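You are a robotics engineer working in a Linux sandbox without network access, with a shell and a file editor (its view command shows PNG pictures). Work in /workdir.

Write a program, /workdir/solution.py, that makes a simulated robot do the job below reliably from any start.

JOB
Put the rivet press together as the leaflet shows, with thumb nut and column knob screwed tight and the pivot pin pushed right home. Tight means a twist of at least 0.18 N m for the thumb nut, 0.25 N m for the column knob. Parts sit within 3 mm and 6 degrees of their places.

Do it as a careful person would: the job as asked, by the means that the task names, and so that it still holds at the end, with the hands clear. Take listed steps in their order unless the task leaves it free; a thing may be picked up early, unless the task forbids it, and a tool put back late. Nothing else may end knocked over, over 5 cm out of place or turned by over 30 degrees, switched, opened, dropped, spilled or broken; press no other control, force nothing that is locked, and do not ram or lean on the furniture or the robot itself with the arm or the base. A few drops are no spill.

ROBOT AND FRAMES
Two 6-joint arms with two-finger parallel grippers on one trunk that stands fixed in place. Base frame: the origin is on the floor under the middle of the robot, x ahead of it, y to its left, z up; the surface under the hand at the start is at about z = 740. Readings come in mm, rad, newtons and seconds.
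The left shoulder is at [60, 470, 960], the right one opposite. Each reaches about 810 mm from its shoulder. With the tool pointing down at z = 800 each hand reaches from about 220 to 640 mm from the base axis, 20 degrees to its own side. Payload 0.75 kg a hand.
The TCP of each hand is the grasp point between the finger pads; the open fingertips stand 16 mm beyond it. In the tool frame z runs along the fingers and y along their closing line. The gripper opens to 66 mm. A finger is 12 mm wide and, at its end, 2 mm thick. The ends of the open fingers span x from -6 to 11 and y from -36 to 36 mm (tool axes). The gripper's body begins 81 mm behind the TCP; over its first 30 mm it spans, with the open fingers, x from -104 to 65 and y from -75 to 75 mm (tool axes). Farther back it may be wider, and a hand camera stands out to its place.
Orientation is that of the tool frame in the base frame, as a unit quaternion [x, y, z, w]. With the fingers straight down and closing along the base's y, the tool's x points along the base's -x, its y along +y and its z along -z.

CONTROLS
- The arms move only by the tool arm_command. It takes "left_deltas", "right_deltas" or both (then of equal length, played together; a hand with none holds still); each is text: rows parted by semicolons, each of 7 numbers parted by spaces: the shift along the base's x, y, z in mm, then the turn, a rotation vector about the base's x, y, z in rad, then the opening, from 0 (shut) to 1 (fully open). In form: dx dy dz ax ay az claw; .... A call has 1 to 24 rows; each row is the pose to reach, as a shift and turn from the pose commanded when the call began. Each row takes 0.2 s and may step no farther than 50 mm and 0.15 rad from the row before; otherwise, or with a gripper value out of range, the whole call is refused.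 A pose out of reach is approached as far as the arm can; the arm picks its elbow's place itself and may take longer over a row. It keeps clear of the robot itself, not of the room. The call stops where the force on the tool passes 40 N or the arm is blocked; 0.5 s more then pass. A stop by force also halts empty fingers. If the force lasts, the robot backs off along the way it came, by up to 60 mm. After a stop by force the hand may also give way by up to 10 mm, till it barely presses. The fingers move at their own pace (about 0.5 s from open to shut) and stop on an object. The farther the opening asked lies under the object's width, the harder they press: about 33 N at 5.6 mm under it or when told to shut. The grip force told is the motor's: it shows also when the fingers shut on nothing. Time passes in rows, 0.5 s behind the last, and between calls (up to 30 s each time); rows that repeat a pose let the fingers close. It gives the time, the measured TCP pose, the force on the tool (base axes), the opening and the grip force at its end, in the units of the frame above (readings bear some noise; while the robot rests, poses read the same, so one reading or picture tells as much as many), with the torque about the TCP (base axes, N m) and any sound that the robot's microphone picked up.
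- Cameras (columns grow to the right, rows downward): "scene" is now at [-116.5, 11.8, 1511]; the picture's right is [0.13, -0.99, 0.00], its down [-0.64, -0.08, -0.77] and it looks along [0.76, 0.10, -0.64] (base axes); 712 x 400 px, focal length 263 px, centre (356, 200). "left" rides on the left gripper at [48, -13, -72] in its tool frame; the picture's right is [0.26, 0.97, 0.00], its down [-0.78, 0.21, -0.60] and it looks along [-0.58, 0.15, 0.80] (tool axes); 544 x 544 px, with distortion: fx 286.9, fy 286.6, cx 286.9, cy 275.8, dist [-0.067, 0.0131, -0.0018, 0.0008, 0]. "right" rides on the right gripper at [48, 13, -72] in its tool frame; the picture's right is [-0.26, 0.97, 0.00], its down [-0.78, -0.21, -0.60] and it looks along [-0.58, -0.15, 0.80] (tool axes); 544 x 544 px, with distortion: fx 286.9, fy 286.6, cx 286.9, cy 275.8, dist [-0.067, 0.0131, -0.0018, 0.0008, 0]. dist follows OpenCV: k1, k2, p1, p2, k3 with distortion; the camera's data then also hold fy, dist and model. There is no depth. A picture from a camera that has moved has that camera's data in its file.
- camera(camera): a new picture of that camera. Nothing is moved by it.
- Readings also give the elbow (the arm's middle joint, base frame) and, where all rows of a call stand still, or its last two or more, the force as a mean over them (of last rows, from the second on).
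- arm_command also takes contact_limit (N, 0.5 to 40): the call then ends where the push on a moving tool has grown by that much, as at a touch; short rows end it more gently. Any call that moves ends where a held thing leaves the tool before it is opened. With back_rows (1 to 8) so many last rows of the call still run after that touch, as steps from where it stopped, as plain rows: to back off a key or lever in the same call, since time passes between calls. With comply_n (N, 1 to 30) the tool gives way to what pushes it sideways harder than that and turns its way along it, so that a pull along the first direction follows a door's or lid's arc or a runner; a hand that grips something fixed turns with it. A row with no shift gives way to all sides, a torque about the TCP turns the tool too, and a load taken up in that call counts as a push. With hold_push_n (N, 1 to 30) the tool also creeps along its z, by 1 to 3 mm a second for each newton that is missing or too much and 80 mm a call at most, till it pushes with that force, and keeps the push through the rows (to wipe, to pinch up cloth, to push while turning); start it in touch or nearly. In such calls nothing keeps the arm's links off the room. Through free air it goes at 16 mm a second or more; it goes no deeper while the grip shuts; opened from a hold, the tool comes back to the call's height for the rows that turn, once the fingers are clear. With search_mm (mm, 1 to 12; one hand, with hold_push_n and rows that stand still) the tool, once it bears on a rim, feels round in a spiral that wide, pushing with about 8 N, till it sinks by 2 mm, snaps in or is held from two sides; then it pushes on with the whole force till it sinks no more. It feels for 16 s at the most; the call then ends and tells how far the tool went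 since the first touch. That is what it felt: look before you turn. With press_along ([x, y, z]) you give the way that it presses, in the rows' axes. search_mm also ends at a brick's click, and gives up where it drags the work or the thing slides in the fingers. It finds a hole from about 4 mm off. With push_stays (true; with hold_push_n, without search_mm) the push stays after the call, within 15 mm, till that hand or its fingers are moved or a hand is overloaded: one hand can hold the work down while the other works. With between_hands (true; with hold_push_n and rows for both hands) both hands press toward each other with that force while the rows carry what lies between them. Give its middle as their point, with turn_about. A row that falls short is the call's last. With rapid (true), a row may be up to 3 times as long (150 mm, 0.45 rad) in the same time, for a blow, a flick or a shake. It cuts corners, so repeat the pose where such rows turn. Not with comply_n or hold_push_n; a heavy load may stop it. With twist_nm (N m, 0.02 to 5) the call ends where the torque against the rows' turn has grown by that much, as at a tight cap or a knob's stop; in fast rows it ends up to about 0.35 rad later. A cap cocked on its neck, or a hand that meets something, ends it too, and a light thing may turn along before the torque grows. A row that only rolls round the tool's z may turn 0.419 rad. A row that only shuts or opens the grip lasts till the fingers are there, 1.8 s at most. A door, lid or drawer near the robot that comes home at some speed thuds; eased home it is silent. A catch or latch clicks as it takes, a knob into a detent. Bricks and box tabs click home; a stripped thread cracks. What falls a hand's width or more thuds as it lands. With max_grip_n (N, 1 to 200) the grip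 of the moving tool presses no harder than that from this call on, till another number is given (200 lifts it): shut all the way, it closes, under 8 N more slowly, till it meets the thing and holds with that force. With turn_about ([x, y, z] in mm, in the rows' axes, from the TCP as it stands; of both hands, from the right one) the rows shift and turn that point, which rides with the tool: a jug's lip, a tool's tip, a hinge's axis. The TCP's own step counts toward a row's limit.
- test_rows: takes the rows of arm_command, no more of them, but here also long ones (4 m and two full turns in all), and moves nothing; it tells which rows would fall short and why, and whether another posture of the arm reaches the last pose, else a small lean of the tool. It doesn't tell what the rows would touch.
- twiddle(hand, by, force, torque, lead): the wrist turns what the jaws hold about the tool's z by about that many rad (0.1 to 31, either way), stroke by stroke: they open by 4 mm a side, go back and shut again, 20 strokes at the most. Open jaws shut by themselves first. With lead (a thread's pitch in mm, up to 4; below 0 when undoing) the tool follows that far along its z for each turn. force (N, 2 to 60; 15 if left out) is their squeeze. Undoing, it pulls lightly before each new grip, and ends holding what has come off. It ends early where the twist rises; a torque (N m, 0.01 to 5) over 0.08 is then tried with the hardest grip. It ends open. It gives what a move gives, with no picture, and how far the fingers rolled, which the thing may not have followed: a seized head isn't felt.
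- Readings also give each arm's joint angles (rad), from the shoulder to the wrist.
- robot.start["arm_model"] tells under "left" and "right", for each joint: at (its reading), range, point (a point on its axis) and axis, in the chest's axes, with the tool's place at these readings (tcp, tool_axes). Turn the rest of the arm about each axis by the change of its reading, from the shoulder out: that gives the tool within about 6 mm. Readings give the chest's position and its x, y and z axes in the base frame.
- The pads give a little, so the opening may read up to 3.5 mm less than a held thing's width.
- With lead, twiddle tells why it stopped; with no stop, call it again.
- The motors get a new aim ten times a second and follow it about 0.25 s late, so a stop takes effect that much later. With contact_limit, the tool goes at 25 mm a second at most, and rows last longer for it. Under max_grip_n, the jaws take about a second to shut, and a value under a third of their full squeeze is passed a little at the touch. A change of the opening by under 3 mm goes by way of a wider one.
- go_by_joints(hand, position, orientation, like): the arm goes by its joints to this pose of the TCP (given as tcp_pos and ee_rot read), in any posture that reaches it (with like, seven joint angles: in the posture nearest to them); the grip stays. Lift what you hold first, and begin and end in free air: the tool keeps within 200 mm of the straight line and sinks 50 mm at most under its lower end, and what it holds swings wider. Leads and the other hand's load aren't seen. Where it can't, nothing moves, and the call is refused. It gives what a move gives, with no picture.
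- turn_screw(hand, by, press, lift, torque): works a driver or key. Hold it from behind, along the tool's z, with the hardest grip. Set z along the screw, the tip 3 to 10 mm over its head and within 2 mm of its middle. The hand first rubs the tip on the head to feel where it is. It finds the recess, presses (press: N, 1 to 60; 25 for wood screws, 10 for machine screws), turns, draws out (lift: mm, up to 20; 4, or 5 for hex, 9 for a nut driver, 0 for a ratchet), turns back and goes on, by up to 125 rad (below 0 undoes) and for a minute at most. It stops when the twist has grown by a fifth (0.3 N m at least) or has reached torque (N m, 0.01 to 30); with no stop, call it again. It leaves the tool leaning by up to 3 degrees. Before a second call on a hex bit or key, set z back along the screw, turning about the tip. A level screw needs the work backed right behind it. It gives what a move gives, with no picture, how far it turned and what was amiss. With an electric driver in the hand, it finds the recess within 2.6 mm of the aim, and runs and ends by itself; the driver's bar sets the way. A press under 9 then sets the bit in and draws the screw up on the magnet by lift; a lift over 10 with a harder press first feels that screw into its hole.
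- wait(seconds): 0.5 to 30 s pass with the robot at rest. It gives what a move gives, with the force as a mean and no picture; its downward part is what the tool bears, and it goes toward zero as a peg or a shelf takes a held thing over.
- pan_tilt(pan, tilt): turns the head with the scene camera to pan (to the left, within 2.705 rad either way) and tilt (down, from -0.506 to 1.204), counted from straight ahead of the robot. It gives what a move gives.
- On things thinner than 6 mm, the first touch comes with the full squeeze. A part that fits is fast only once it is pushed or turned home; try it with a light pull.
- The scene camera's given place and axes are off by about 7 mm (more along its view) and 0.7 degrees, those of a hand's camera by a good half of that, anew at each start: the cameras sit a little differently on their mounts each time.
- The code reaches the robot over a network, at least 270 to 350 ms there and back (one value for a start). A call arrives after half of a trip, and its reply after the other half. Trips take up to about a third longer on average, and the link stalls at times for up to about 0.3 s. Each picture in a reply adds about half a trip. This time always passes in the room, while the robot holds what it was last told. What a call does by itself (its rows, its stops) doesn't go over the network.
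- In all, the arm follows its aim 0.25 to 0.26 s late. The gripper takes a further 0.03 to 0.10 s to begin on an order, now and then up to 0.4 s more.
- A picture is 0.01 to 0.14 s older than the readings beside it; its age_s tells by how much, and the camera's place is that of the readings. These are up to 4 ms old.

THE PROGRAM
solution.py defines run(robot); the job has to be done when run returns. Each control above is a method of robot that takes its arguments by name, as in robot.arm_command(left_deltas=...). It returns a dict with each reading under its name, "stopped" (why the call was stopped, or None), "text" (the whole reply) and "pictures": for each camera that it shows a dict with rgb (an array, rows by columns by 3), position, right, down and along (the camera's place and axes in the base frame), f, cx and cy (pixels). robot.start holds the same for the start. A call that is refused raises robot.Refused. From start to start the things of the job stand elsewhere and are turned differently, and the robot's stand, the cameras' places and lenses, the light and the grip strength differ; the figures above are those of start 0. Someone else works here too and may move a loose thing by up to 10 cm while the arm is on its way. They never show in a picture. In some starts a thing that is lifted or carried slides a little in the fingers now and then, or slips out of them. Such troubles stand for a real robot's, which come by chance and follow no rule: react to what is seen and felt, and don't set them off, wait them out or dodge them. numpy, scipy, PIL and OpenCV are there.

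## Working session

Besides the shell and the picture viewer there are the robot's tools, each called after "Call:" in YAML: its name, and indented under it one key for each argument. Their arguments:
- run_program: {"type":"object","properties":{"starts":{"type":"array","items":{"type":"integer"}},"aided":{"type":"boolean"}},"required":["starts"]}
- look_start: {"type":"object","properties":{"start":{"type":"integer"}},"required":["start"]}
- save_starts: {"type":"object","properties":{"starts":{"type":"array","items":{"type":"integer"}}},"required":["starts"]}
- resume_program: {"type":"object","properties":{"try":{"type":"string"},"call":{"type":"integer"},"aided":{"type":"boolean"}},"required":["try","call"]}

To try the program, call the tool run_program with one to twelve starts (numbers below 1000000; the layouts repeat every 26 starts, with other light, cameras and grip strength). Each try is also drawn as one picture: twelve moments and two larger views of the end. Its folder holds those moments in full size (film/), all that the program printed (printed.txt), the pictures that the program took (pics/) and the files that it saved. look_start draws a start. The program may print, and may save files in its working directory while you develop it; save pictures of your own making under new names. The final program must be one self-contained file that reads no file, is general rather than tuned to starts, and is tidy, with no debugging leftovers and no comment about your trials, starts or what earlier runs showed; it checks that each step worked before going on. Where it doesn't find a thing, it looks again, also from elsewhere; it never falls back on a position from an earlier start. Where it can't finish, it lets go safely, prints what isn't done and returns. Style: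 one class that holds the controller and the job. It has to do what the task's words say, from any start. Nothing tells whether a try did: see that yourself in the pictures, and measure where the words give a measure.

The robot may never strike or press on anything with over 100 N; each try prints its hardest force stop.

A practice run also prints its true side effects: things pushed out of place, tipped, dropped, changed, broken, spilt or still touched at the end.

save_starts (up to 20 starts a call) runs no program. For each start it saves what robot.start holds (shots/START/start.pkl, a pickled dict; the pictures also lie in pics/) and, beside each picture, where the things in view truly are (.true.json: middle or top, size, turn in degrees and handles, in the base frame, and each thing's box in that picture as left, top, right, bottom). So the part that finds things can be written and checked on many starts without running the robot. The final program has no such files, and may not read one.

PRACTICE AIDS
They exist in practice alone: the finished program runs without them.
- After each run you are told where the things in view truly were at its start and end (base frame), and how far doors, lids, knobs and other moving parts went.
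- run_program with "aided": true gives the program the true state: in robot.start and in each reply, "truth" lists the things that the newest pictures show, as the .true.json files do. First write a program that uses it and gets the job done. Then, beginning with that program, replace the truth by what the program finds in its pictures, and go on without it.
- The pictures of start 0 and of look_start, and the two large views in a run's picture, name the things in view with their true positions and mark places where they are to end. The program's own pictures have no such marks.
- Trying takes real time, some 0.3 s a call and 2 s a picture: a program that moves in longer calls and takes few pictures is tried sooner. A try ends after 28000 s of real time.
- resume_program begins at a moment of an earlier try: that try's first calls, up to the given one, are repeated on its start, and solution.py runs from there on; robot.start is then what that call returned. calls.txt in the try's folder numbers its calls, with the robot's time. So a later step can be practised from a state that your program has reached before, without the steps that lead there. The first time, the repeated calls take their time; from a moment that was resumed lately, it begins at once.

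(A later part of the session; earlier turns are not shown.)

```bash
cd /workdir; cat src/g_move.py src/h_view.py src/i_plan.py
```

```text
class RivetPressJob:
    # ------------------------------------------------------------ moving

    @staticmethod
    def mass(hand):
        return PARTS[hand.load.name].mass if hand.load else 0.0

    def give(self, hand, q, push):
        """How far the joints' aims have to lead them to carry the load and to push (N) at the pads."""
        arm = links(hand.shoulder, q)
        force = push + self.mass(hand) * GRAVITY * EZ
        return force @ leverage(arm, apply(arm.tool, PAD))[:3] / 1000 / JOINT_STIFFNESS

    def take_over(self, hand):
        """Commands the hand to stay where it is, so that its aim is known exactly."""
        hand.going, hand.give = np.zeros(6), self.give(hand, hand.q, 0)
        hand.aim = links(hand.shoulder, hand.q + hand.sag + hand.give).tool
        with suppress(self.robot.Refused):
            self.note(self.robot.go_by_joints(hand=hand.name, position=hand.aim[:3, 3].tolist(),
                                              orientation=Rotation.from_matrix(hand.aim[:3, :3]).as_quat().tolist()))

    def command(self, hand, steps, **options):
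        """Plays up to 24 rows, each a nudge of the hand's aim; returns why the arm stopped, if it did."""
        text = "; ".join(" ".join(f"{value:.5f}" for value in (*step, hand.opening / FULL_GAP)) for step in steps)
        stopped = self.note(self.robot.arm_command(**{hand.name + "_deltas": text}, **options))["stopped"]
        hand.aim = nudged(hand.aim, steps[-1])
        if stopped:
            self.take_over(hand)
        return stopped

    def send(self, hand, aims, **options):
        """Commands joint aims, in as many rows as they need."""
        poses, last = [], hand.aim
        for T in (links(hand.shoulder, q).tool for q in aims):
            step = difference(T, last)
            poses.extend(between(last, T, int(max(norm(step[:3]) / 49, norm(step[3:]) / 0.148)) + 1))
            last = T
        for first in range(0, len(poses), 24):
            stopped = self.command(hand, [difference(T, hand.aim) for T in poses[first:first + 24]], **options)
            if stopped:
                return stopped
        return None

    def paced(self, hand, path):
        """The path with postures put in where the shoulder could not rise fast enough."""
        for a, b in zip([hand.q, *path], path):
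            pace = max(0.022 * shoulder_reserve(a, self.mass(hand)), 0.005)
            yield from np.linspace(a, b, int(max(a[1] - b[1], 0) / pace) + 2)[1:]

    def follow(self, hand, path, push=np.zeros(3), free=True, **options):
        """Leads the joints through postures, aiming ahead by their friction and by a push (N) at the pads.

        A joint that has no way to go is aimed at the middle of its friction, where it neither creeps nor presses.
        """
        aims, anchor, travelled = [], hand.q.copy(), np.zeros(6)
        idle = np.abs(np.subtract(path, hand.q)).max(0) <= 0.0007
        held = np.where(idle & (hand.going != 0), hand.q + hand.sag, joint_angles(hand.shoulder, hand.aim) - hand.give)
        hand.going = hand.going * ~idle
        for q in self.paced(hand, path):
            change = q - anchor
            moving = np.abs(change) > np.where(change * hand.going > 0, 0.0002, 0.0007)
            travelled = np.where(moving, np.where(change * hand.going > 0, travelled, 0) + np.abs(change), travelled)
            hand.going, anchor = np.where(moving, np.sign(change), hand.going), np.where(moving, q, anchor)
            held = np.where(moving, q + hand.sag + hand.going * hand.friction, held)
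            hand.give = self.give(hand, q, push)
            aims.append(held + hand.give)
        stopped = self.send(hand, aims, **options)
        if free and not stopped:
            miss = (held - hand.q - hand.sag - hand.going * hand.friction) * (travelled > 0)
            if np.abs(miss).max() > 0.04:
                self.take_over(hand)
            else:
                hand.sag = JOINT_SAG + np.clip(hand.sag + 0.7 * miss - JOINT_SAG, -JOINT_FRICTION - 0.002,
                                               JOINT_FRICTION + 0.002)
                hand.friction = np.clip(hand.friction + 0.2 * miss * hand.going, JOINT_FRICTION / 2, 2 * JOINT_FRICTION)
        return stopped

    def relax(self, hand):
        self.follow(hand, [hand.q], free=False)

    def inching(self, hand, point, shift):
        """The posture that shifts a point of the tool by a few mm with the wrist and just one more joint."""
        J = leverage(links(hand.shoulder, hand.q + hand.error[:6]), point)[:3]
        joints = [np.abs(cross(J[:, 3], J[:, 4]) @ J[:, :3]).argmax(), 3, 4]
        change = np.zeros(6)
        change[joints] = np.linalg.solve(J[:, joints], shift)
        change[:3] *= norm(J[:, :3] @ change[:3]) > 0.7
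        return hand.q + change

    def roll(self, hand, angle, step=0.4, **options):
        """Turns the wrist alone, to the given joint angle."""
        by = angle - joint_angles(hand.shoulder, hand.aim)[5]
        angles = np.linspace(0, by, int(abs(by) / step) + 2)[1:]
        return self.command(hand, np.outer(angles, np.r_[0, 0, 0, hand.aim[:3, 2]]), **options)

    def set_gap(self, hand, gap, **options):
        """Opens or shuts the fingers where the hand is."""
        hand.opening = float(np.clip(gap, 0, FULL_GAP))
        return self.send(hand, [joint_angles(hand.shoulder, hand.aim)] * 2, **options)

    def straight(self, hand, T, step):
        """Postures along the straight way of the tool to T, slowing down at its end."""
        start = self.tool(hand)
        way = difference(T, start)
        count = int((norm(way[:3]) + 150 * norm(way[3:])) / step) + 2
        eased = 1 - (1 - np.arange(1, count + 1) / count) ** 1.5
        path = self.posture(hand, nudged(start, np.outer(eased, way)))
        if path[:, 2].min() < JOINTS_LOW[2] - 0.1 or np.abs(np.diff(path, axis=0)).max() > 1:
            raise Setback("the arm does not reach that far")
        return path

    def slide(self, hand, T, step=12.0):
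        """Moves the tool straight to T through free air."""
        self.expect_free(self.follow(hand, self.straight(hand, T, step)))

    def bear(self, hand, T, push=np.zeros(3), step=2.5):
        """Moves the tool straight toward T while it may be in touch with something."""
        return self.follow(hand, self.straight(hand, T, step), push, free=False)

    @staticmethod
    def expect_free(stopped):
        if stopped:
            raise Setback(stopped)

    # ------------------------------------------------------------ keeping clear

    def obstacles(self, hand, *without):
        """What a hand has to keep clear of: things, the robot's platform and the other arm."""
        mate = self.other(hand)
        return Record(bodies=self.standing(hand.load, *without) + [(PLATFORM, np.eye(4))],
                      arms=[self.arm_shape(mate, mate.q, mate.gap)])

    def arm_shape(self, hand, q, gap):
        tool = self.tool(hand, q)
        shoulder, _, elbow, wrist = links(hand.shoulder, q + hand.error[:6]).points[:4]
        return Record(tool=tool, solids=hand_solids(tool, gap),
                      bones=np.vstack([np.linspace(shoulder, elbow, 9), np.linspace(elbow, wrist, 9)]))

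    def room(self, hand, T, gap, obstacles, cargo=None, enough=20.0):
        """The least clearance (up to `enough`) of the hand at T and of cargo, given as points of the tool frame."""
        points, berth = hand_skin(gap)
        if cargo is not None:
            points, berth = np.vstack([points, cargo]), np.r_[berth, np.zeros(len(cargo))]
        bones = links(hand.shoulder, self.posture(hand, T) + hand.error[:6]).points[2:4]
        points, berth = np.vstack([apply(T, points), np.linspace(*bones, 9)]), np.r_[berth, np.full(9, 45.0)]
        least = min(enough, (points[:, 2] - berth).min() - TABLE)
        low, high = (points - berth[:, None]).min(0) - enough, (points + berth[:, None]).max(0) + enough
        for body, place in obstacles.bodies:
            middle, half = apply(place, body.middle), np.abs(place[:3, :3]) @ body.bounds.half
            if least > 0 and np.all(middle + half > low) and np.all(middle - half < high):
                least = min(least, (body_distance(body, place, points, enough + berth) - berth).min())
        for arm in obstacles.arms if least > 0 else ():
            least = min(least, (cdist(points, arm.bones).min(1) - berth).min() - 60)
            near = cdist(points, [apply(arm.tool, (0, 0, -70))])[:, 0] < 190 + berth
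            for part, place in arm.solids if near.any() else ():
                distance = solid_distance(part, apply(inverse(place), points[near]))
                least = min(least, (distance - berth[near]).min() - 12)
        return least

    def cargo(self, hand):
        return apply(hand.load.T, hand.load.body.skin) if hand.load else None

    def passable(self, hand, a, b, obstacles, berth):
        """Whether the hand can go from posture a to b by its joints; near a and b it may be as close as there."""
        gap, cargo = max(hand.gap, hand.opening), self.cargo(hand)
        ends = [self.room(hand, self.tool(hand, q), gap, obstacles, cargo) for q in (a, b)]
        length = np.abs(b - a) @ (550, 550, 400, 200, 220, 110) * 0.6
        share = (np.arange(int(length / 14) + 1) + 0.5) / (int(length / 14) + 1)
        for t in np.random.default_rng(0).permutation(share):
            needed = min(berth, ends[0] - 1 + 0.1 * t * length, ends[1] - 1 + 0.1 * (1 - t) * length)
            q = a + t * (b - a)
            if b[1] < a[1] - 0.02 and shoulder_reserve(q, self.mass(hand)) < 0.2:
                return False
            if self.room(hand, self.tool(hand, q), gap, obstacles, cargo) < needed:
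                return False
        return True

    def lifted(self, hand, q, height):
        """Postures above the given one, drawn toward the shoulder as far as reach demands."""
        T = self.tool(hand, q)
        inward = unit((hand.shoulder - T[:3, 3]) * (1, 1, 0))
        options = self.posture(hand, shifted(T, height * EZ + np.outer(np.linspace(0, height, 6), inward)))
        return list(options[np.isfinite(strain(options))][:1])

    def home_pose(self, hand):
        return pose((330, 400 * hand.side, 1030), turn(EZ * -0.25 * hand.side) @ turn(EY * -0.25) @ DOWN)

    def route(self, hand, goal):
        """Postures that lead to the goal posture clear of everything, or None."""
        obstacles, start = self.obstacles(hand), hand.q
        home = self.posture(hand, self.home_pose(hand))
        ways = [[]]
        for height in (50, 110, 190):
            up, down = self.lifted(hand, start, height), self.lifted(hand, goal, height)
            ways += [up, down, up + down]
        for height in (0, 60, 130):
            ways.append(self.lifted(hand, start, height) + [home] + self.lifted(hand, goal, height))
        random = np.random.default_rng(1)
        for _ in range(60):
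            ways.append([q + random.normal(size=6) * (0.1, 0.15, 0.2, 0.1, 0.15, 0.1) - (0, 0.15, 0, 0, 0, 0)
                         for q in (start, (start + goal) / 2, goal)])
        gap, cargo = max(hand.gap, hand.opening), self.cargo(hand)
        for berth in (18, 9):
            for way in ways:
                stops = [start] + way + [goal]
                if (all(np.isfinite(strain(q)) and self.room(hand, self.tool(hand, q), gap, obstacles, cargo) >= berth
                        for q in way)
                        and all(self.passable(hand, a, b, obstacles, berth) for a, b in zip(stops, stops[1:]))):
                    return stops
        return None

    def travel(self, hand, T):
        """Moves the hand to T on a way that is clear."""
        goal = self.posture(hand, T)
        stops = self.route(hand, goal) if np.isfinite(strain(goal)) else None
        if stops is None:
            raise Setback("there is no clear way for the " + hand.name + " hand")
        path = []
        for a, b in zip(stops, stops[1:]):
            way = difference(self.tool(hand, b), self.tool(hand, a))
            count = int(max(norm(way[:3]) / 30, norm(way[3:]) / 0.11, np.abs(b - a).max() / 0.11)) + 2
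            t = np.arange(1, count + 1)[:, None] / count
            path.extend(a + (b - a) * (t - 0.6 * np.sin(2 * np.pi * t) / (2 * np.pi)))
        self.expect_free(self.follow(hand, path + [goal]))

    def go_home(self, hand):
        if norm(difference(self.home_pose(hand), self.tool(hand))[:3]) > 30:
            self.travel(hand, self.home_pose(hand))
class RivetPressJob:
    # ------------------------------------------------------------ choosing where to look from

    def sighting(self, hand, target, heading, dip, distance, roll=0.0):
        """Tool poses from which the camera sees the target just clear of the fingertips."""
        heading, dip, distance, roll = np.broadcast_arrays(heading, dip, distance, roll)
        ray = spun(EZ, heading) @ spun(EY, dip)
        camera = ray @ spun(EX, roll) @ spun(EY, -0.12) @ pose(axes=np.array([EY, EZ, EX]).T)
        return shifted(camera, target - distance[..., None] * ray[..., :3, 0]) @ inverse(hand.mount)

    def viewpoints(self, hand, points, cost, obstacles, others, screens=()):
        """Tool poses that show most of the points, by rising cost(heading, dip, distance)."""
        grid = [a.ravel() for a in np.meshgrid(np.arange(-180, 180, 12) * DEG, np.array([8, 18, 30, 44, 60, 75]) * DEG,
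                                               [115, 140, 170, 210, 260, 320], [-0.5, -0.25, 0, 0.25, 0.5])]
        poses = self.sighting(hand, points.mean(0), *grid)
        costs = strain(self.posture(hand, poses)) + cost(*grid[:3]) + 0.5 * grid[3] ** 2
        queue = [(costs[i], i, False) for i in np.argsort(costs) if np.isfinite(costs[i])]
        shown = {}
        while queue:
            price, i, checked = heapq.heappop(queue)
            if not checked:
                if i // 5 not in shown:
                    shown[i // 5] = in_the_open((poses[i] @ hand.mount)[:3, 3], points, others, screens).mean()
                heapq.heappush(queue, (price + 4 * (1 - shown[i // 5]), i, True))
            elif self.room(hand, poses[i], FULL_GAP, obstacles) >= 16:
                yield poses[i]

    def go_to_first(self, hand, poses):
        """Travels to the first of a few poses to which there is a way."""
        for T in islice(poses, 6):
            if self.route(hand, self.posture(hand, T)):
                return self.travel(hand, T)
        raise Setback("there is no way to a place to look from")

    # ------------------------------------------------------------ surveying the table

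    def offers(self, views, volume, name, tipped):
        """Fits of a thing to the pictures at the places where its paints show, each with its merit."""
        body, others, loose = BODIES[name], self.standing(), name in PARTS
        doubt, count = (FOUND_DOUBT, 4) if loose else (LANDMARK_DOUBT, 1) if name in LANDMARKS else (FLAT_DOUBT, 4)
        probe = probes(body)
        for T in likely_poses(volume, body, probe, rests_of(name, tipped), 7 if loose else 1, 10 if loose else 6):
            spread = lever_arm(T[:3, 3] - apply(T, body.middle)) * doubt
            fit = fit_pose(telling_views(views, body, T, others, count), body, T, spread @ spread.T, others)
            if fit:
                fit.name, fit.paint = name, paint_score(volume, probe, fit.T if loose else T)
                fit.merit = fit.match + fit.paint
                yield fit

    def identify(self, views, names, least, tipped=False):
        """Finds those of the named things whose place is not known, the surest first."""
        names = [name for name in names if self.things[name].T is None]
        volume = paint_volume(views, self.standing()) if names else None
        offers = [fit for name in names for fit in self.offers(views, volume, name, tipped)]
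        self.debug = offers
        for fit in sorted(offers, key=lambda fit: -fit.merit):
            thing = self.things[fit.name]
            if thing.T is None and fit.merit > least and all(
                    max(overlap(thing.body, fit.T, body, T), overlap(body, T, thing.body, fit.T)) < 0.15
                    for body, T in self.standing()):
                self.believe(thing, fit.T, 4 * fit.cov)

    def calibrate(self, views):
        """Works out anew, from all pictures of a survey, what the hands' readings are off by."""
        readings = self.readings
        self.cov = np.diag(np.r_[HAND_DOUBT, HAND_DOUBT, np.ones(6 * len(BODIES))] ** 2)
        for thing in self.things.values():
            if thing.T is not None and thing.name in PARTS:
                self.believe(thing, thing.T, np.diag((FOUND_DOUBT / 2) ** 2))
            elif thing.T is not None:
                flat = pose((*thing.T[:2, 3], TABLE), aligning(thing.T[:3, 2], EZ) @ thing.T[:3, :3])
                self.believe(thing, flat, np.diag(FLAT_DOUBT ** 2))
        bias = np.zeros(len(self.cov))
        for hand in self.hands:
            hand.error[STRAY] = 0
            bias[hand.slots] = hand.error / HAND_DOUBT ** 2
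        for view in views:
            self.note(view.readings)
            self.study(view)
        self.note(readings)
        self.correct(-self.cov @ bias)
class RivetPressJob:
    # ------------------------------------------------------------ choosing grips

    def seat(self, thing):
        part = PARTS[thing.name]
        return self.things[part.on].T @ part.seat

    def way_out(self, thing):
        """The direction, in the base frame, from which a part goes onto its seat."""
        part = PARTS[thing.name]
        return self.things[part.on].T[:3, :3] @ part.way

    def spots(self, thing, reserved):
        """Free places on the table, well apart, with what their closeness to other things costs."""
        grid = np.array([(x, y, TABLE) for x in range(270, 521, 25) for y in range(-400, 401, 25)])
        free = np.min([body_distance(body, T, grid + 5 * EZ, 200) for body, T in self.standing(thing) + reserved], 0)
        free -= np.sort(thing.body.bounds.half)[1]
        chosen = []
        for i in np.argsort(-free.clip(max=80) + 0.02 * np.abs(grid[:, 1])):
            if free[i] > 20 and all(norm(grid[i] - grid[k]) > 70 for k in chosen):
                chosen.append(i)
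        return [(grid[i], 1 - min(free[i], 80) / 80) for i in chosen]

    def stages(self, thing, rests, reserved=(), count=30):
        """Places where a part could be put down between two grips."""
        yaws = np.arange(12) * np.pi / 6
        stages = []
        for spot, cost in self.spots(thing, list(reserved))[:count]:
            for up in rests:
                alike = len(PARTS[thing.name].twins) > 20 and abs(up[2]) > 0.99
                stages += [Record(T=T, way=RUN_UP * EZ, cost=cost + angle_between(up, EZ), reserved=list(reserved))
                           for T in shifted(resting(thing.body, up, yaws[:1] if alike else yaws), spot)]
        return stages

    def awkwardness(self, thing, stop):
        """What it costs each hand, with each grip and turn, to hold a part at a stop; crowding is not counted."""
        grips = self.grips[thing.name]
        poses = stop.T @ PARTS[thing.name].twins @ grips.T[:, None]
        corners = np.vstack([s.corners for s in PALM[:3]] + [FINGER[0].corners])
        able = (poses[..., 2, :3] @ corners.T).min(-1) + poses[..., 2, 3] > TABLE + 1
        able &= poses[..., 2, 2] < 0.2
        cost = np.full((2,) + able.shape, np.inf)
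        poses = poses[able]
        poses = np.stack([poses, shifted(poses, stop.way), poses @ pose(-RUN_UP * EZ)])
        for k, hand in enumerate(self.hands if able.any() else ()):
            q = self.posture(hand, poses)
            lack = np.maximum(1.5 - shoulder_reserve(q[0], PARTS[thing.name].mass), 0)
            toil = 0.5 * lack if stop.T is thing.T else np.where(lack < 1, lack, np.inf)
            cost[k, able] = strain(q).max(0) + 0.5 * (1 + poses[0, :, 2, 2]) + toil
        return cost

    def crowding(self, hand, thing, stop, grip, twin):
        """What the things around cost a hand that holds a part at a stop; inf if they are in the way."""
        grips = self.grips[thing.name]
        T = stop.T @ PARTS[thing.name].twins[twin] @ grips.T[grip]
        obstacles = Record(bodies=self.standing(thing) + [(PLATFORM, pose())], arms=[])
        least = 10.0
        for place in (T, T @ pose(-RUN_UP / 2 * EZ), T @ pose(-RUN_UP * EZ), shifted(T, stop.way)):
            least = self.room(hand, place, grips.width[grip] + SPARE, obstacles, enough=least)
            if least < 1.2:
                return np.inf
        if stop.T is thing.T and not self.hoist(hand, thing, T, grips.width[grip], obstacles)[1]:
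            return np.inf
        if stop.reserved is not None:
            skin = apply(stop.T, thing.body.skin)
            if min(body_distance(body, T, skin, 12).min() for body, T in obstacles.bodies + stop.reserved) < 12:
                return np.inf
        return 2 * (1 - least / 10) ** 2

    def cheapest_legs(self, thing, stops, ends, axial=False):
        """The cheapest chain of carries from the first stop to one of the ends, as a list of legs, or None.

        Only the grips on the chain that is best so far are tested against the things around.
        """
        grips, part = self.grips[thing.name], PARTS[thing.name]
        cost = np.array([self.awkwardness(thing, stop) for stop in stops])
        if axial:
            cost[np.ix_(ends, range(2), ~grips.axial)] = np.inf
        best, tested = cost.min(-1), set()
        finish = np.where(np.isin(np.arange(len(stops)), ends), 0, np.inf)
        toll = np.array([np.inf] + [stop.cost for stop in stops[1:]])
        for _ in range(4000):
            value, choices = finish, []
            for _ in range(4 if len(stops) > len(ends) + 1 else 1):
                onward = best + (toll + value)[:, None, None]
                total = (best + onward.min(0) + grips.cost + 2.5).reshape(len(stops), -1)
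                choices.append((total.argmin(1), onward.argmin(0).ravel()))
                value = np.minimum(finish, total.min(1))
            if not np.isfinite(value[0]):
                return None
            legs, at, changed = [], 0, False
            while at not in ends:
                picks, targets = choices.pop()
                k, grip = divmod(picks[at], len(grips.T))
                pair = at, targets[picks[at]]
                twins = [cost[i, k, grip].argmin() for i in pair]
                legs.append(Record(hand=self.hands[k], grip=grips.T[grip], width=grips.width[grip], cost=value[0],
                                   twin=part.twins[twins[0]], stop=stops[pair[1]], turn=part.twins[twins[1]]))
                for i, twin in zip(pair, twins):
                    if (i, k, grip, twin) not in tested:
                        tested.add((i, k, grip, twin))
                        cost[i, k, grip, twin] += self.crowding(self.hands[k], thing, stops[i], grip, twin)
                        best[i, k, grip], changed = cost[i, k, grip].min(), True
                at = pair[1]
            if not changed:
                return legs
        return None

    def plan(self, thing):
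        """The carries that bring a part to its seat: one if that is good enough, else by way of the table."""
        part = PARTS[thing.name]
        stops = [Record(T=thing.T, way=RUN_UP * EZ, reserved=None),
                 Record(T=self.seat(thing), way=(part.depth + 25) * self.way_out(thing), cost=0.0, reserved=None)]
        legs = self.cheapest_legs(thing, stops, [1], part.twist)
        if not legs or legs[0].cost > 7.5:
            stops += self.stages(thing, part.rests[:1])
            legs = self.cheapest_legs(thing, stops, [1], part.twist)
        legs = legs or self.cheapest_legs(thing, stops + self.stages(thing, part.rests[1:], count=6), [1], part.twist)
        if not legs:
            raise Setback("no grip brings it to its place")
        return legs
```

```bash
cd /workdir; cat src/j_handle.py src/k_mount.py
```

```text
class RivetPressJob:
    # ------------------------------------------------------------ taking and putting down

    def hoist(self, hand, thing, T, gap, obstacles):
        """Postures that raise a part held at T, and whether they are clear of the obstacles.

        Where the shoulder is too weak for that, the part is first slid nearer as far as there is room. Then the
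        elbow raises it, and the wrist swings it in until the shoulder can take over.
        """
        def weak(there):
            return shoulder_reserve(self.posture(hand, there), PARTS[thing.name].mass) < 0.5

        cargo, poses = apply(inverse(T) @ self.place(thing), thing.body.skin), [T]
        step = 6 * unit((hand.shoulder - T[:3, 3]) * (1, 1, 0))
        while weak(poses[-1]) and self.room(hand, shifted(poses[-1], step + 6 * EZ), gap, obstacles, cargo) > 4.5:
            poses.append(shifted(poses[-1], step))
        T = poses[-1]
        if not weak(T):
            return self.posture(hand, np.vstack([poses, between(T, shifted(T, RUN_UP * EZ), 8)])), True
        arm = links(hand.shoulder, self.posture(hand, T))
        axis, (elbow, wrist) = arm.axes[1], arm.points[2:4]
        swings = apply(pose(elbow) @ spun(axis, np.linspace(0.1, -0.9, 201)) @ pose(-elbow), wrist) - wrist
        clear = True
        for k in range(1, 30):
            pitched = pose(wrist) @ spun(axis, max(k - 7, 0) * 2.5 * DEG) @ pose(-wrist) @ T
            rise = min(k / 7, 1) * RUN_UP + apply(T, cargo)[:, 2].min() - apply(pitched, cargo)[:, 2].min()
            poses.append(shifted(pitched, swings[np.abs(swings[:, 2] - rise).argmin()]))
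            if k >= 7:
                clear = clear and self.room(hand, poses[-1], gap, obstacles, cargo) > 6
                if not weak(poses[-1]):
                    break
        path = self.posture(hand, np.array(poses))
        return path, clear and not weak(poses[-1]) and np.isfinite(strain(path)).all()

    def pick(self, thing, leg):
        """Takes a part up with the planned grip and measures how it sits in the hand."""
        hand = leg.hand
        thing.T = thing.T @ leg.twin
        hand.opening = min(leg.width + SPARE, FULL_GAP)
        self.travel(hand, thing.T @ leg.grip @ pose(-RUN_UP * EZ))
        for back, step in ((12, 6), (0, 3)):
            if thing.name not in self.look(hand).seen:
                raise Setback("it is not where it was")
            self.slide(hand, thing.T @ leg.grip @ pose(-back * EZ), step)
        self.set_gap(hand, 0)
        if not leg.width - 4 < hand.gap < leg.width + 3:
            raise Setback("the fingers missed it")
        meant, met = (pose(-PAD) @ inverse(T) for T in (leg.grip, inverse(thing.T) @ self.tool(hand)))
        off = difference(met @ inverse(meant), pose()) * (1, 0, 1, 0, 1, 0)
        pads = self.tool(hand) @ pose(PAD)
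        T = pads @ nudged(pose(), off) @ meant
        self.believe(thing, T, np.zeros((6, 6)), hand)
        hand.load = thing
        self.doubt_grip(hand)
        path, _ = self.hoist(hand, thing, self.tool(hand), hand.gap, self.obstacles(hand))
        self.expect_free(self.follow(hand, path, free=False))
        self.check_load(hand)

    def doubt_grip(self, hand, times=1.0):
        """Allows for the held part having shifted or turned about the pads."""
        spread = times * lever_arm(hand.load.T[:3, 3] - PAD) * GRIP_DOUBT
        self.cov[np.ix_(hand.load.slots, hand.load.slots)] += spread @ spread.T

    def check_load(self, hand):
        if hand.load.name not in self.look(hand).seen:
            raise Setback("it is not in the hand")

    def carrying(self, hand, T):
        """The tool pose that brings the held part to T."""
        return T @ inverse(hand.load.T)

    def let_go(self, hand, T, spare=SPARE):
        """Opens the fingers around the held part, which is expected at T."""
        self.relax(hand)
        self.set_gap(hand, hand.gap + spare)
        self.believe(hand.load, T, np.diag(np.array([1, 1, 1.5, 0.02, 0.02, 0.02]) ** 2))
        hand.load = None

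    def draw_back(self, hand):
        self.slide(hand, self.tool(hand) @ pose(-RUN_UP * EZ), 6)

    def put_down(self, hand, T):
        self.travel(hand, self.carrying(hand, shifted(T, RUN_UP * EZ)))
        self.slide(hand, self.carrying(hand, shifted(T, 8 * EZ)), 8)
        self.check_load(hand)
        self.bear(hand, self.carrying(hand, shifted(T, -1.5 * EZ)))
        self.let_go(hand, T)
        self.draw_back(hand)
        self.look(hand)
class RivetPressJob:
    # ------------------------------------------------------------ mounting

    def station(self, hand, leg, height):
        """The tool pose that holds the part at a height over its seat."""
        thing = hand.load
        return self.carrying(hand, shifted(self.seat(thing) @ leg.turn, height * self.way_out(thing)))

    def misfit(self, thing, leg):
        """Height of a part's leading end over its seat, its sideways miss there and its turn from it."""
        seat, T, way = self.seat(thing) @ leg.turn, self.place(thing), self.way_out(thing)
        lead = apply(inverse(leg.turn), PARTS[thing.name].lead)
        off = apply(T, lead) - apply(seat, lead)
        return float(off @ way), off - (off @ way) * way, difference(T, seat)[3:]

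    def watch(self, hand, points, poses):
        """Brings the other camera to where it sees the points from the side and leaves this hand its poses."""
        mate, sight = self.other(hand), unit(points.mean(0) - self.camera(hand)[:3, 3])

        def cost(heading, dip, distance):
            ray = np.stack([np.cos(heading) * np.cos(dip), np.sin(heading) * np.cos(dip), -np.sin(dip)], -1)
            return 1.5 * (ray @ sight) ** 2 + 1.5 * (dip - 0.3) ** 2 + distance / 120

        obstacles = self.obstacles(mate)
        obstacles.arms += [self.arm_shape(hand, self.posture(hand, T), hand.gap + SPARE) for T in poses]
        self.go_to_first(mate, self.viewpoints(mate, points, cost, obstacles, self.standing(),
                                               hand_solids(self.tool(hand), hand.gap)))

    def hover(self, hand, leg):
        """Holds the part a little over where it goes in, with the other camera on it."""
        thing, part = hand.load, PARTS[hand.load.name]
        if part.twist:
            rolls = self.posture(hand, self.carrying(hand, self.seat(thing) @ part.twins))[:, 5]
            leg.turn = part.twins[np.abs(rolls + STROKE - 0.1).argmin()]
        self.travel(hand, self.station(hand, leg, part.depth + 25))
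        self.slide(hand, self.station(hand, leg, part.depth + 11), 4)
        seated = self.station(hand, leg, 0)
        poses = [seated, seated @ pose(-RUN_UP * EZ)] + list(seated @ ROUND[::3] if part.twist else ())
        near = thing.body.point[cdist(thing.body.point, [apply(inverse(leg.turn), part.lead)])[:, 0] < 32]
        self.watch(hand, apply(self.place(thing), near[::len(near) // 40 + 1]), poses)

    def review(self, hand, leg, doubt=0.7):
        """Looks at the held part with both cameras; returns its height over its seat."""
        self.doubt_grip(hand, doubt)
        self.check_load(hand)
        self.look(self.other(hand))
        return self.misfit(hand.load, leg)[0]

    def centred(self, hand, leg, height):
        """A posture close by that has the held part's leading end on its line, at a height over its seat."""
        thing = hand.load
        now, miss, _ = self.misfit(thing, leg)
        lead = apply(self.place(thing) @ inverse(leg.turn), PARTS[thing.name].lead)
        return self.inching(hand, lead, (height - now) * self.way_out(thing) - miss)

    def line_up(self, hand, leg):
        """Brings the held part from where it hovers to just over its rim."""
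        rim = PARTS[hand.load.name].depth
        self.review(hand, leg, 0.3)
        _, miss, askew = self.misfit(hand.load, leg)
        if norm(miss) > 2 or norm(askew) > 1.2 * DEG:
            self.slide(hand, self.station(hand, leg, rim + 11), 4)
        for above in (6.5, 3):
            self.expect_free(self.follow(hand, np.linspace(hand.q, self.centred(hand, leg, rim + above), 4)[1:]))
        self.review(hand, leg, 0.2)

    def push(self, thing):
        return -PARTS[thing.name].push * self.way_out(thing)

    def rub(self, hand, leg, reach):
        """Presses the held part on and circles it inward, with the wrist alone."""
        q = self.centred(hand, leg, self.misfit(hand.load, leg)[0] - 1)
        radius = reach / TOOL_LENGTH * np.interp(SCAN, (0, 0.7, 2, 2 * np.pi), (0, 1, 1, 0))
        path = np.tile(q, (len(SCAN), 1))
        path[:, 3] += radius * np.cos(3 * SCAN) / np.sin(q[4])
        path[:, 4] += radius * np.sin(3 * SCAN)
        self.follow(hand, path, self.push(hand.load), free=False)

    def swing(self, hand, leg):
        """Presses the held part on and swings it a little about its leading end."""
        thing = hand.load
        pivot = pose(apply(self.seat(thing), PARTS[thing.name].lead))
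        poses = (pivot @ spun(self.way_out(thing), 2.5 * DEG * np.sin(SCAN)) @ inverse(pivot)
                 @ self.station(hand, leg, self.misfit(thing, leg)[0] - 1))
        self.follow(hand, self.posture(hand, poses), self.push(thing), free=False)

    def enter(self, hand, leg):
        """Works the held part's leading end past its rim; tells whether it went."""
        thing, part = hand.load, PARTS[hand.load.name]
        now, under = self.misfit(thing, leg)[0], part.depth - (1.0 if part.twist else 1.5)
        first, last = (self.centred(hand, leg, height) for height in (now - 0.5, min(now, part.depth) - 1))
        self.follow(hand, [first, *np.linspace(first, last, 4)], self.push(thing) / 2, free=False)
        for reach in (1.3, 2.2):
            if self.misfit(thing, leg)[0] > under:
                self.rub(hand, leg, reach)
            if self.review(hand, leg) < under and norm(self.misfit(thing, leg)[1]) < 4:
                return True
        return False

    def feed(self, hand, leg):
        """Moves the entered part on in short steps and works it past snags; tells whether it reached its seat."""
        thing, snags = hand.load, 0
        while snags < 4:
            goal = max(self.misfit(thing, leg)[0] - 7, 0)
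            self.bear(hand, self.station(hand, leg, goal), self.push(thing) * (goal == 0), step=3)
            if self.misfit(thing, leg)[0] < goal + 4 and goal:
                continue
            if self.review(hand, leg) < 1.6:
                return True
            snags += 1
            if thing.name == "guide":
                self.swing(hand, leg)
            else:
                self.rub(hand, leg, 1.8)
        return False

    def insert(self, hand, leg):
        """Works the held part onto its seat or its thread, backing off and lining up anew where it does not go."""
        part = PARTS[hand.load.name]
        for _ in range(7):
            self.line_up(hand, leg)
            if self.enter(hand, leg) and (self.catch_thread if part.twist else self.feed)(hand, leg):
                return
            rise = part.depth + 11 - self.misfit(hand.load, leg)[0]
            self.bear(hand, shifted(self.tool(hand), rise * self.way_out(hand.load)), step=4)
            if part.twist:
                self.roll(hand, 0.1 - STROKE)
        raise Setback("it does not go in")

    def mount(self, hand, leg):
        """Sets the held part on its seat, screws it down if it has a thread, and takes the hand away."""
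        thing = hand.load
        self.hover(hand, leg)
        self.insert(hand, leg)
        if PARTS[thing.name].twist:
            self.let_go(hand, shifted(self.seat(thing), self.misfit(thing, leg)[0] * EZ), 10)
            self.screw_down(hand, thing)
        else:
            self.let_go(hand, self.seat(thing) @ leg.turn)
        self.draw_back(hand)

    # ------------------------------------------------------------ screwing

    def centre_on(self, hand, thing):
        """Sets the open hand's roll axis on that of a round part, with the pads at its pinch."""
        axis, grip = -thing.T[:3, 2], np.r_[-hand.error[6:8], PAD[2]]
        pinch = apply(thing.T, PARTS[thing.name].pinches[0][0])
        for _ in range(3):
            tool = self.tool(hand)
            off = pinch - apply(tool, grip)
            if norm(off[:2]) < 1.3 and abs(off[2]) < 2.2:
                return
            T = pose(pinch, aligning(tool[:3, 2], axis) @ tool[:3, :3]) @ pose(-grip)
            if norm(off) > 8:
                for place in (tool, T):
                    self.slide(hand, shifted(place, -25 * axis), 6)
            if norm(off) > 8 or angle_between(tool[:3, 2], axis) > 3 * DEG:
                self.slide(hand, T, 3)
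            else:
                self.follow(hand, [self.inching(hand, pinch, off * (1, 1, abs(off[2]) > 1.5))] * 2)
            self.relax(hand)

    def catch_thread(self, hand, leg):
        """Gives the held part its first turn; tells whether it then holds against a light pull."""
        thing, way = hand.load, self.way_out(hand.load)
        before = self.misfit(thing, leg)[0]
        self.relax(hand)
        self.roll(hand, STROKE)
        self.bear(hand, shifted(self.tool(hand), 2 * way), 4 * way)
        return self.review(hand, leg) < before + 1

    def stroke(self, hand, thing, start, end, step, twist):
        """Grips a part on its thread, rolls the wrist and lets go; tells whether the twist grew by that much."""
        width = PARTS[thing.name].pinches[0][2]
        self.expect_free(self.roll(hand, start))
        self.centre_on(hand, thing)
        self.set_gap(hand, 0)
        stopped = self.roll(hand, end, step, twist_nm=twist) if abs(hand.gap - width) < 3.5 else None
        held = abs(hand.gap - width) < 3.5
        self.set_gap(hand, width + 10)
        if held:
            thing.T = shifted(thing.T, -EZ * (hand.q[5] - start) / (2 * np.pi) * PARTS[thing.name].pitch)
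        else:
            self.look(hand)
        return held and "torque" in (stopped or "")

    def screw_down(self, hand, thing):
        """Runs a part down its thread, stroke by stroke, and then tightens it slowly, well over what is asked."""
        for _ in range(22):
            if (self.stroke(hand, thing, -STROKE, STROKE, 0.4, 0.1) and thing.T[2, 3] < self.seat(thing)[2, 3] + 2
                    and self.stroke(hand, thing, 0, 1.4, 0.06, 1.5 * PARTS[thing.name].twist)):
                return
        raise Setback("it does not come tight")
```

```bash
cd /workdir; cat tools/dev.py tools/sv.py; cat /tmp/f2.py /tmp/f3.py; cat solution.py; ls /tmp/lm*.pkl | wc -l; cat tools/show.py
```

```text
import sys,os,time,pickle,traceback,re,json,glob
os.environ.setdefault('OMP_NUM_THREADS','1')
sys.path[:0]=['/workdir/build','/workdir/tools']
from job import *
import job
from sheet import sheet
cv2.setNumThreads(1)
np.set_printoptions(precision=1,suppress=True,linewidth=200)
NAMES={'press foot':'foot','brass die':'die','edge guide':'guide','column spacer':'spacer','press head':'head','return spring':'spring','press ram':'ram','press lever':'lever','pivot pin':'pin','thumb nut':'thumb nut','column knob':'knob','ram board':'ram board','die board':'die board'}
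def alltruth(s):
    T={}
    for f in glob.glob(f'/workdir/shots/{s%26}/pics/*.true.json'):
        for t in json.load(open(f))['things']:
            if t['name'] in NAMES: T[NAMES[t['name']]]=t
    return T
def truepose(n,T):
    t=T[n];b=BODIES[n]
    if n=='pin': return pose(t['centre'],turn(EZ*T.get('ram board',T['lever'])['yaw']*DEG)@turn(EY*np.pi/2))@pose((0,0,-27))
    if t['tilt']: return None
    return pose((*t['centre'][:2],749 if n=='lever' else t['foot_top_z'][0]),turn(EZ*t['yaw']*DEG))
def d6(d): return '[%.1f %.1f %.1f | %.1f %.1f %.1f]'%tuple(np.r_[d[:3],d[3:]/DEG])
def overlay(v,things,scale=2,centre=None,half=None,col=(0,255,0)):
    im=cv2.resize(v.rgb[:,:,::-1],None,fx=scale,fy=scale,interpolation=cv2.INTER_CUBIC);things=list(things)
    for k,(body,T) in enumerate(things):
        e=visible_edges(v,body,T,things[:k]+things[k+1:]);uv,z=project(v,apply(T,e.points))
        for u in ((uv+.5)*scale-.5).round().astype(int): im[u[1]:u[1]+1+(scale>2.9),u[0]:u[0]+1+(scale>2.9)]=col
    if centre is not None:
        u=np.clip(project(v,np.array(centre,float))[0],half,544-half);im=im[int((u[1]-half)*scale):int((u[1]+half)*scale),int((u[0]-half)*scale):int((u[0]+half)*scale)]
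    return im[::-1,::-1].copy() if v.rgb.shape[0]==544 else im
class Rec:
    def __init__(s,robot):
        s.robot=robot;s.start=robot.start;s.Refused=robot.Refused;s.f=open('log.pkl','wb');s.n=0;s.truth={};s.last=robot.start;s.put('start',{},robot.start)
    def put(s,n,k,r):
        pickle.dump((n,k,r),s.f);s.f.flush()
        for t in r.get('truth',[]):
            if t['name'] in NAMES: s.truth[NAMES[t['name']]]=t
        if 'time' in r: s.last=r
    def __getattr__(s,n):
        def f(**k):
            r=getattr(s.robot,n)(**k);s.n+=1;s.put(n,k,r);return r
        return f
def load(d):
    out=[];f=open(d+'/log.pkl','rb')
    while True:
        try: out.append(pickle.load(f))
        except EOFError: return out
def startno(): return int(re.search(r'start(\d+)',os.getcwd()).group(1))
def loadview(path):
    d=pickle.load(open(path,'rb'));v=develop(d['pic']);v.T=d['T'];v.screens=d['screens'];v.d=d
    if d['tool'] is not None: mask_fingers(v,d['tool'],d['gap'])
    return v
class Dev(RivetPressJob):
    def __init__(s,robot):
        s.out=open('out.txt','w');s.t0=time.time();os.makedirs('views',exist_ok=True)
        super().__init__(Rec(robot))
    def log(s,*a): print('%4d %5.0f'%(s.robot.n,s.robot.last['time']),*a,file=s.out,flush=True)
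    def snap(s,hand):
        cam=s.robot.camera
        def spy(**k):
            r=cam(**k);s.pic=r['pictures'][k['camera']];return r
        s.robot.camera=spy
        try: v=super().snap(hand)
        finally: del s.robot.camera
        v.n=s.robot.n;v.pic=s.pic;v.before=s.tool(hand);s.keep(v);return v
    def keep(s,v):
        h=v.hand
        pickle.dump(dict(pic=v.pic,T=v.T,screens=v.screens,tool=v.T@inverse(nudged(h.mount,h.error[18:])),gap=h.gap,hand=h.name,q=h.q,things={n:s.place(t) for n,t in s.things.items() if t.T is not None},fits=v.fits),open('views/%04d.pkl'%v.n,'wb'))
    def look(s,hand,*a,**k):
        v=super().look(hand,*a,**k);s.keep(v)
        s.log('look',hand.name[0],d6(difference(s.tool(hand),v.before)),' '.join('%s%s:%.2f/%.1f'%('' if n in v.seen else '!',n.replace(' ','')[:6],f.match,f.surprise) for n,f in v.fits.items() if f))
        return v
    def command(s,hand,aims,**k):
        r=super().command(hand,aims,**k)
        if r: s.log('STOP',r)
        return r
    def take_over(s,h): s.log('take over',h.name);super().take_over(h)
    def seed(s,noise=0):
        T=alltruth(startno());r=np.random.default_rng(0)
        for n in T:
            P=truepose(n,T)
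            if P is not None:
                sig=np.array([1+noise,1+noise,.3,.003,.003,.02])
                if n in('pin','lever'): sig=np.array([1+noise,1+noise,1,.02,.02,.02])
                s.believe(s.things[n],P,np.diag(sig**2))
    def checkpoint(s,tag):
        pickle.dump({k:v for k,v in s.__dict__.items() if k not in('robot','out','pic')},open('cp_%s.pkl'%tag,'wb'));s.log('CHECKPOINT',tag,'call',s.robot.n+getattr(s,'base',0))
    @classmethod
    def restore(cls,robot,path,base):
        s=cls.__new__(cls);s.__dict__.update(pickle.load(open(path,'rb')));s.out=open('out.txt','w');os.makedirs('views',exist_ok=True);s.robot=Rec(robot);s.base=base
        for n,t in s.things.items(): t.body=BODIES[n]
        for h in s.hands: h.give=getattr(h,'give',np.zeros(6))
        s.grips={name: grips_of(BODIES[name], part.pinches) for name, part in PARTS.items()}
        was=[h.read for h in s.hands]
        if 'left_tcp_pos' in robot.start:
            s.note(robot.start)
            for h,T in zip(s.hands,was):
                d=difference(h.read,T)
                if norm(d[:3])>5 or norm(d[3:])>.03: s.log('REPLAY DIFFERS',h.name,d6(d));s.take_over(h)
        return s
def oddpose(n,T):
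    """rough pose of a tilted thing from its truth (offline planning tests only)"""
    t=T[n];b=BODIES[n]
    if t['tilt']<30: return pose((*t['centre'][:2],t['foot_top_z'][0]+4),turn(EZ*t['yaw']*DEG))
    up={'guide':EY,'head':EX,'spacer':EX}.get(n,leaning(t['tilt'])[0])
    if n=='head' and t['tilt']<70: return pose((*t['centre'][:2],740),turn(EZ*t['yaw']*DEG))
    return shifted(resting(b,up,t['yaw']*DEG),(*t['centre'][:2],max(t['foot_top_z'][0],740)))
class Fake:
    def __init__(s,n): s.start=pickle.load(open(f'/workdir/shots/{n%26}/start.pkl','rb'))
def offline(n,cls=RivetPressJob):
    j=cls(Fake(n));T=alltruth(n)
    for k in T:
        P=truepose(k,T);j.believe(j.things[k],oddpose(k,T) if P is None else P,np.eye(6)*1e-4)
    return j
def legtext(l):
    T=l.stop.T@l.turn@l.grip
    return '%s w%.0f ->(%.0f,%.0f) up%.0f tilt%.0f'%(l.hand.name[0],l.width,*l.stop.T[:2,3],angle_between(l.stop.T[:3,2],EZ)/DEG,angle_between(T[:3,2],-EZ)/DEG)
def fit(j,th,leg,tag):
    h,m,r=j.misfit(th,leg);j.log('   ',tag,'h %.1f'%h,'miss',m,'turn',r/DEG,'F',th.holder.force if th.holder else '','gap',th.holder.gap if th.holder else '')
def head(r): return ' | '.join(l for l in r['text'].split('\n') if not re.match(r'(left_|right_|chest|head pan|time)',l))
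class Loud(Dev):
    def review(s,h,leg,*a):
        b=s.misfit(h.load,leg);r=super().review(h,leg,*a);t=s.robot.truth.get(h.load.name);fit(s,h.load,leg,'(%.1f %s) true %s'%(b[0],b[1],t and (t['foot_top_z'][0],t['tilt'])));return r
    def insert(s,h,leg): s.leg=leg;s.checkpoint(h.load.name.replace(' ',''));s.log('q',h.q);super().insert(h,leg)
    def catch_thread(s,h,leg): r=super().catch_thread(h,leg);s.log('thread',r);return r
    def done(s,th,leg):
        h=leg.hand;s.look(h);s.look(s.other(h));fit(s,th,leg,'done');s.checkpoint(th.name.replace(' ','')+'_done')
    def enter(s,h,leg): r=super().enter(h,leg);s.log('enter',r);return r
    def feed(s,h,leg): r=super().feed(h,leg);s.log('feed',r);return r
    def swing(s,h,leg): fit(s,h.load,leg,'pre-swing');super().swing(h,leg);fit(s,h.load,leg,'swung')
    def rub(s,h,leg,*a): fit(s,h.load,leg,'pre-rub');super().rub(h,leg,*a);fit(s,h.load,leg,'rubbed')
    def stroke(s,h,th,*a):
        r=super().stroke(h,th,*a);s.log('stroke',a[:2],r,'q6 %.1f h %.1f'%(h.q[5],th.T[2,3]-s.seat(th)[2,3]),'off',s.offs,'true',s.robot.truth[th.name]['foot_top_z'][0] if th.name in s.robot.truth else '');return r
    def centre_on(s,h,th):
        f=lambda:apply(s.tool(h),np.r_[-h.error[6:8],PAD[2]])-apply(th.T,PARTS[th.name].pinches[0][0])
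        a=f();n=s.robot.n;super().centre_on(h,th);s.offs='%s %d %s'%(a,s.robot.n-n,f())
    def watch(s,h,*a): t=time.time();super().watch(h,*a);m=s.other(h);s.log('watch from',s.camera(m)[:3,3]-a[0].mean(0),'%.1fs'%(time.time()-t))
    def pick(s,th,leg):
        s.leg=leg;s.log('PICK',th.name,legtext(leg));super().pick(th,leg);s.log('gap',leg.hand.gap,'inhand',d6(difference(leg.grip@th.T,pose())),'F',leg.hand.force)
    def reseed(s,n):
        for h in s.hands:
            if not h.load: s.snap(h)
        s.believe(s.things[n],truepose(n,s.robot.truth),np.diag(np.array([2,2,.5,.005,.005,.03])**2));s.log('reseed',n,s.things[n].T[:3,3])
    def fetch(s,n):
        th=s.things[n]
        for _ in range(4):
            leg=s.plan(th)[0];s.go_home(s.other(leg.hand))
            try: s.pick(th,leg)
            except Setback as e:
                s.log('setback',e)
                if leg.hand.load: raise
                s.slide(leg.hand,shifted(s.tool(leg.hand),70*EZ));s.reseed(n);continue
            if leg.stop.reserved is None: return leg
            s.put_down(leg.hand,leg.stop.T@leg.turn)
def cold(path,cls=RivetPressJob):
    s=cls.__new__(cls);s.__dict__.update(pickle.load(open(glob.glob('/workdir/runs/'+path)[0],'rb')))
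    for n,t in s.things.items(): t.body=BODIES[n]
    s.grips={name: grips_of(BODIES[name], part.pinches) for name, part in PARTS.items()}
    return s
import sys;sys.path[:0]=['/workdir/tools']
from dev import *
RUNS={int(d[-2:]):d for d in sorted(glob.glob('/workdir/runs/04[23]_start*'))}
class Tape:
    def __init__(s,start): s.start=start;s.pic=None
    def camera(s,camera): return s.pic
def taped(n,cls=RivetPressJob,which=range(8)):
    L=load(RUNS[n]);r=Tape(L[0][2]);j=cls(r);views=[];k=0;truth={}
    for name,a,rep in L[1:]:
        for t in rep.get('truth',[]):
            if t['name'] in NAMES: truth[NAMES[t['name']]]=t
        if name=='camera':
            if a['camera']!='scene' and k%8 in which: r.pic=rep;views.append(j.snap(j.hands[a['camera']=='right']))
            k+=1
        else: j.note(rep)
    return j,views,truth
def cached(n,cls=RivetPressJob):
    j,views,T=taped(n,cls,which=(1,3,4,5,6,7));Ts,th,hs,j.cov=pickle.load(open('/tmp/lm%d.pkl'%n,'rb'))
    for v,X in zip(views,Ts): v.T=X
    for k,X in th.items(): j.things[k].T=X
    for h,(e,t) in zip(j.hands,hs): h.error,h.table_tint=e,t
    a=np.array([complex(*T[k]['centre'][:2]) for k in LANDMARKS]);b=np.array([complex(*th[k][:2,3]) for k in LANDMARKS])
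    s=np.vdot(a-a.mean(),b-b.mean())/np.vdot(a-a.mean(),a-a.mean())
    for k in PARTS:
        z=(complex(*T[k]['centre'][:2])-a.mean())*s+b.mean();T[k]['centre']=[z.real,z.imag,T[k]['centre'][2]]
    return j,views,T
def cerr(k,X,T): return norm(apply(X,BODIES[k].middle)-T[k]['centre'])
def right(k,X,T): return X is not None and cerr(k,X,T)<5 and (k in('spacer','spring') or abs(angle_between(X[:3,2],EZ)/DEG-T[k]['tilt'])<8)
import sys;sys.path[:0]=['/workdir/tools']
from sv import *
np.set_printoptions(precision=2)
for n in list(RUNS)[int(sys.argv[1])::2]:
    t0=time.time();j,views,T=taped(n,which=(1,3,4,5,6,7))
    for h in j.hands: h.table_tint=table_tint([v for v in views if v.hand is h])
    o=[]
    for _ in range(3): j.identify(views,LANDMARKS,.9);j.calibrate(views);o.append(difference(j.things['foot'].T,truepose('foot',T))[:2])
    j.identify(views,['leaflet'],.5);lf=max(j.debug,key=lambda f:f.merit)
    print(n,'%.0fs'%(time.time()-t0),*o,np.sqrt(np.diag(j.cov)[48:50]),*['%s %s'%(k[:3],d6(difference(j.things[k].T,truepose(k,T)))) if j.things[k].T is not None else 'NONE' for k in LANDMARKS[1:]],'leaf %.2f %.2f'%(lf.match,lf.paint),lf.T[:2,3].round(),flush=True)
    pickle.dump(([v.T for v in views],{k:t.T for k,t in j.things.items()},[(h.error,h.table_tint) for h in j.hands],j.cov),open('/tmp/lm%d.pkl'%n,'wb'))
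import sys;sys.path[:0]=['/workdir/tools']
from sv import *
import cProfile,pstats
np.set_printoptions(precision=2)
j,views,T=cached(36)
cProfile.run("j.identify(views,['knob','spring','thumb nut'],1.0)",'/tmp/prof');pstats.Stats('/tmp/prof').sort_stats('cumtime').print_stats(16)
for f in j.debug: print(f.name,'%.2f %.2f'%(f.match,f.paint),'err %.0f tilt %.0f'%(cerr(f.name,f.T,T),angle_between(f.T[:3,2],EZ)/DEG),d6(f.step),f.T[:3,3].round())
import sys;sys.path[:0]=['/workdir/tools']
from dev import *
SURVEY=[(400,400,990,25,-5),(400,410,960,-30,15),(420,480,1010,-90,0),(550,460,960,-90,15),(450,260,1010,-90,30),(400,130,960,-20,-20),(400,110,960,0,15),(550,210,1010,90,30)]
def run(robot):
    j=Dev(robot)
    try:
        for h in j.hands: j.take_over(h)
        for h in j.hands: j.go_home(h)
        for h in j.hands:
            for x,y,z,yaw,p in SURVEY:
                j.travel(h,pose((x,h.side*y,z),turn(EZ*h.side*yaw*DEG)@turn(EY*p*DEG)@DOWN));j.robot.camera(camera=h.name)
            j.go_home(h)
        j.robot.camera(camera='scene')
    except Exception: j.log(traceback.format_exc())
24
import sys;sys.path[:0]=['/workdir/tools']
from dev import *
# show.py rundir out thing half scale cols n1 n2 ...   (thing '-' = whole picture; prefix '+' = no overlay)
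run,out,thing,half,scale,cols=sys.argv[1:7];ims=[];labs=[]
plain=thing.startswith('+');thing=thing.lstrip('+').replace('_',' ')
for n in sys.argv[7:]:
    v=loadview(glob.glob(f'/workdir/runs/{run}*/views/{int(n):04d}.pkl')[0]);th=v.d['things']
    c=apply(th[thing],BODIES[thing].middle) if thing in th else None
    ims.append(overlay(v,[] if plain else [(BODIES[k],T) for k,T in th.items()],float(scale),c,int(half)));labs.append(n+v.d['hand'][0])
sheet(ims,'/workdir/v/'+out+'.png',int(cols),labels=labs)
```

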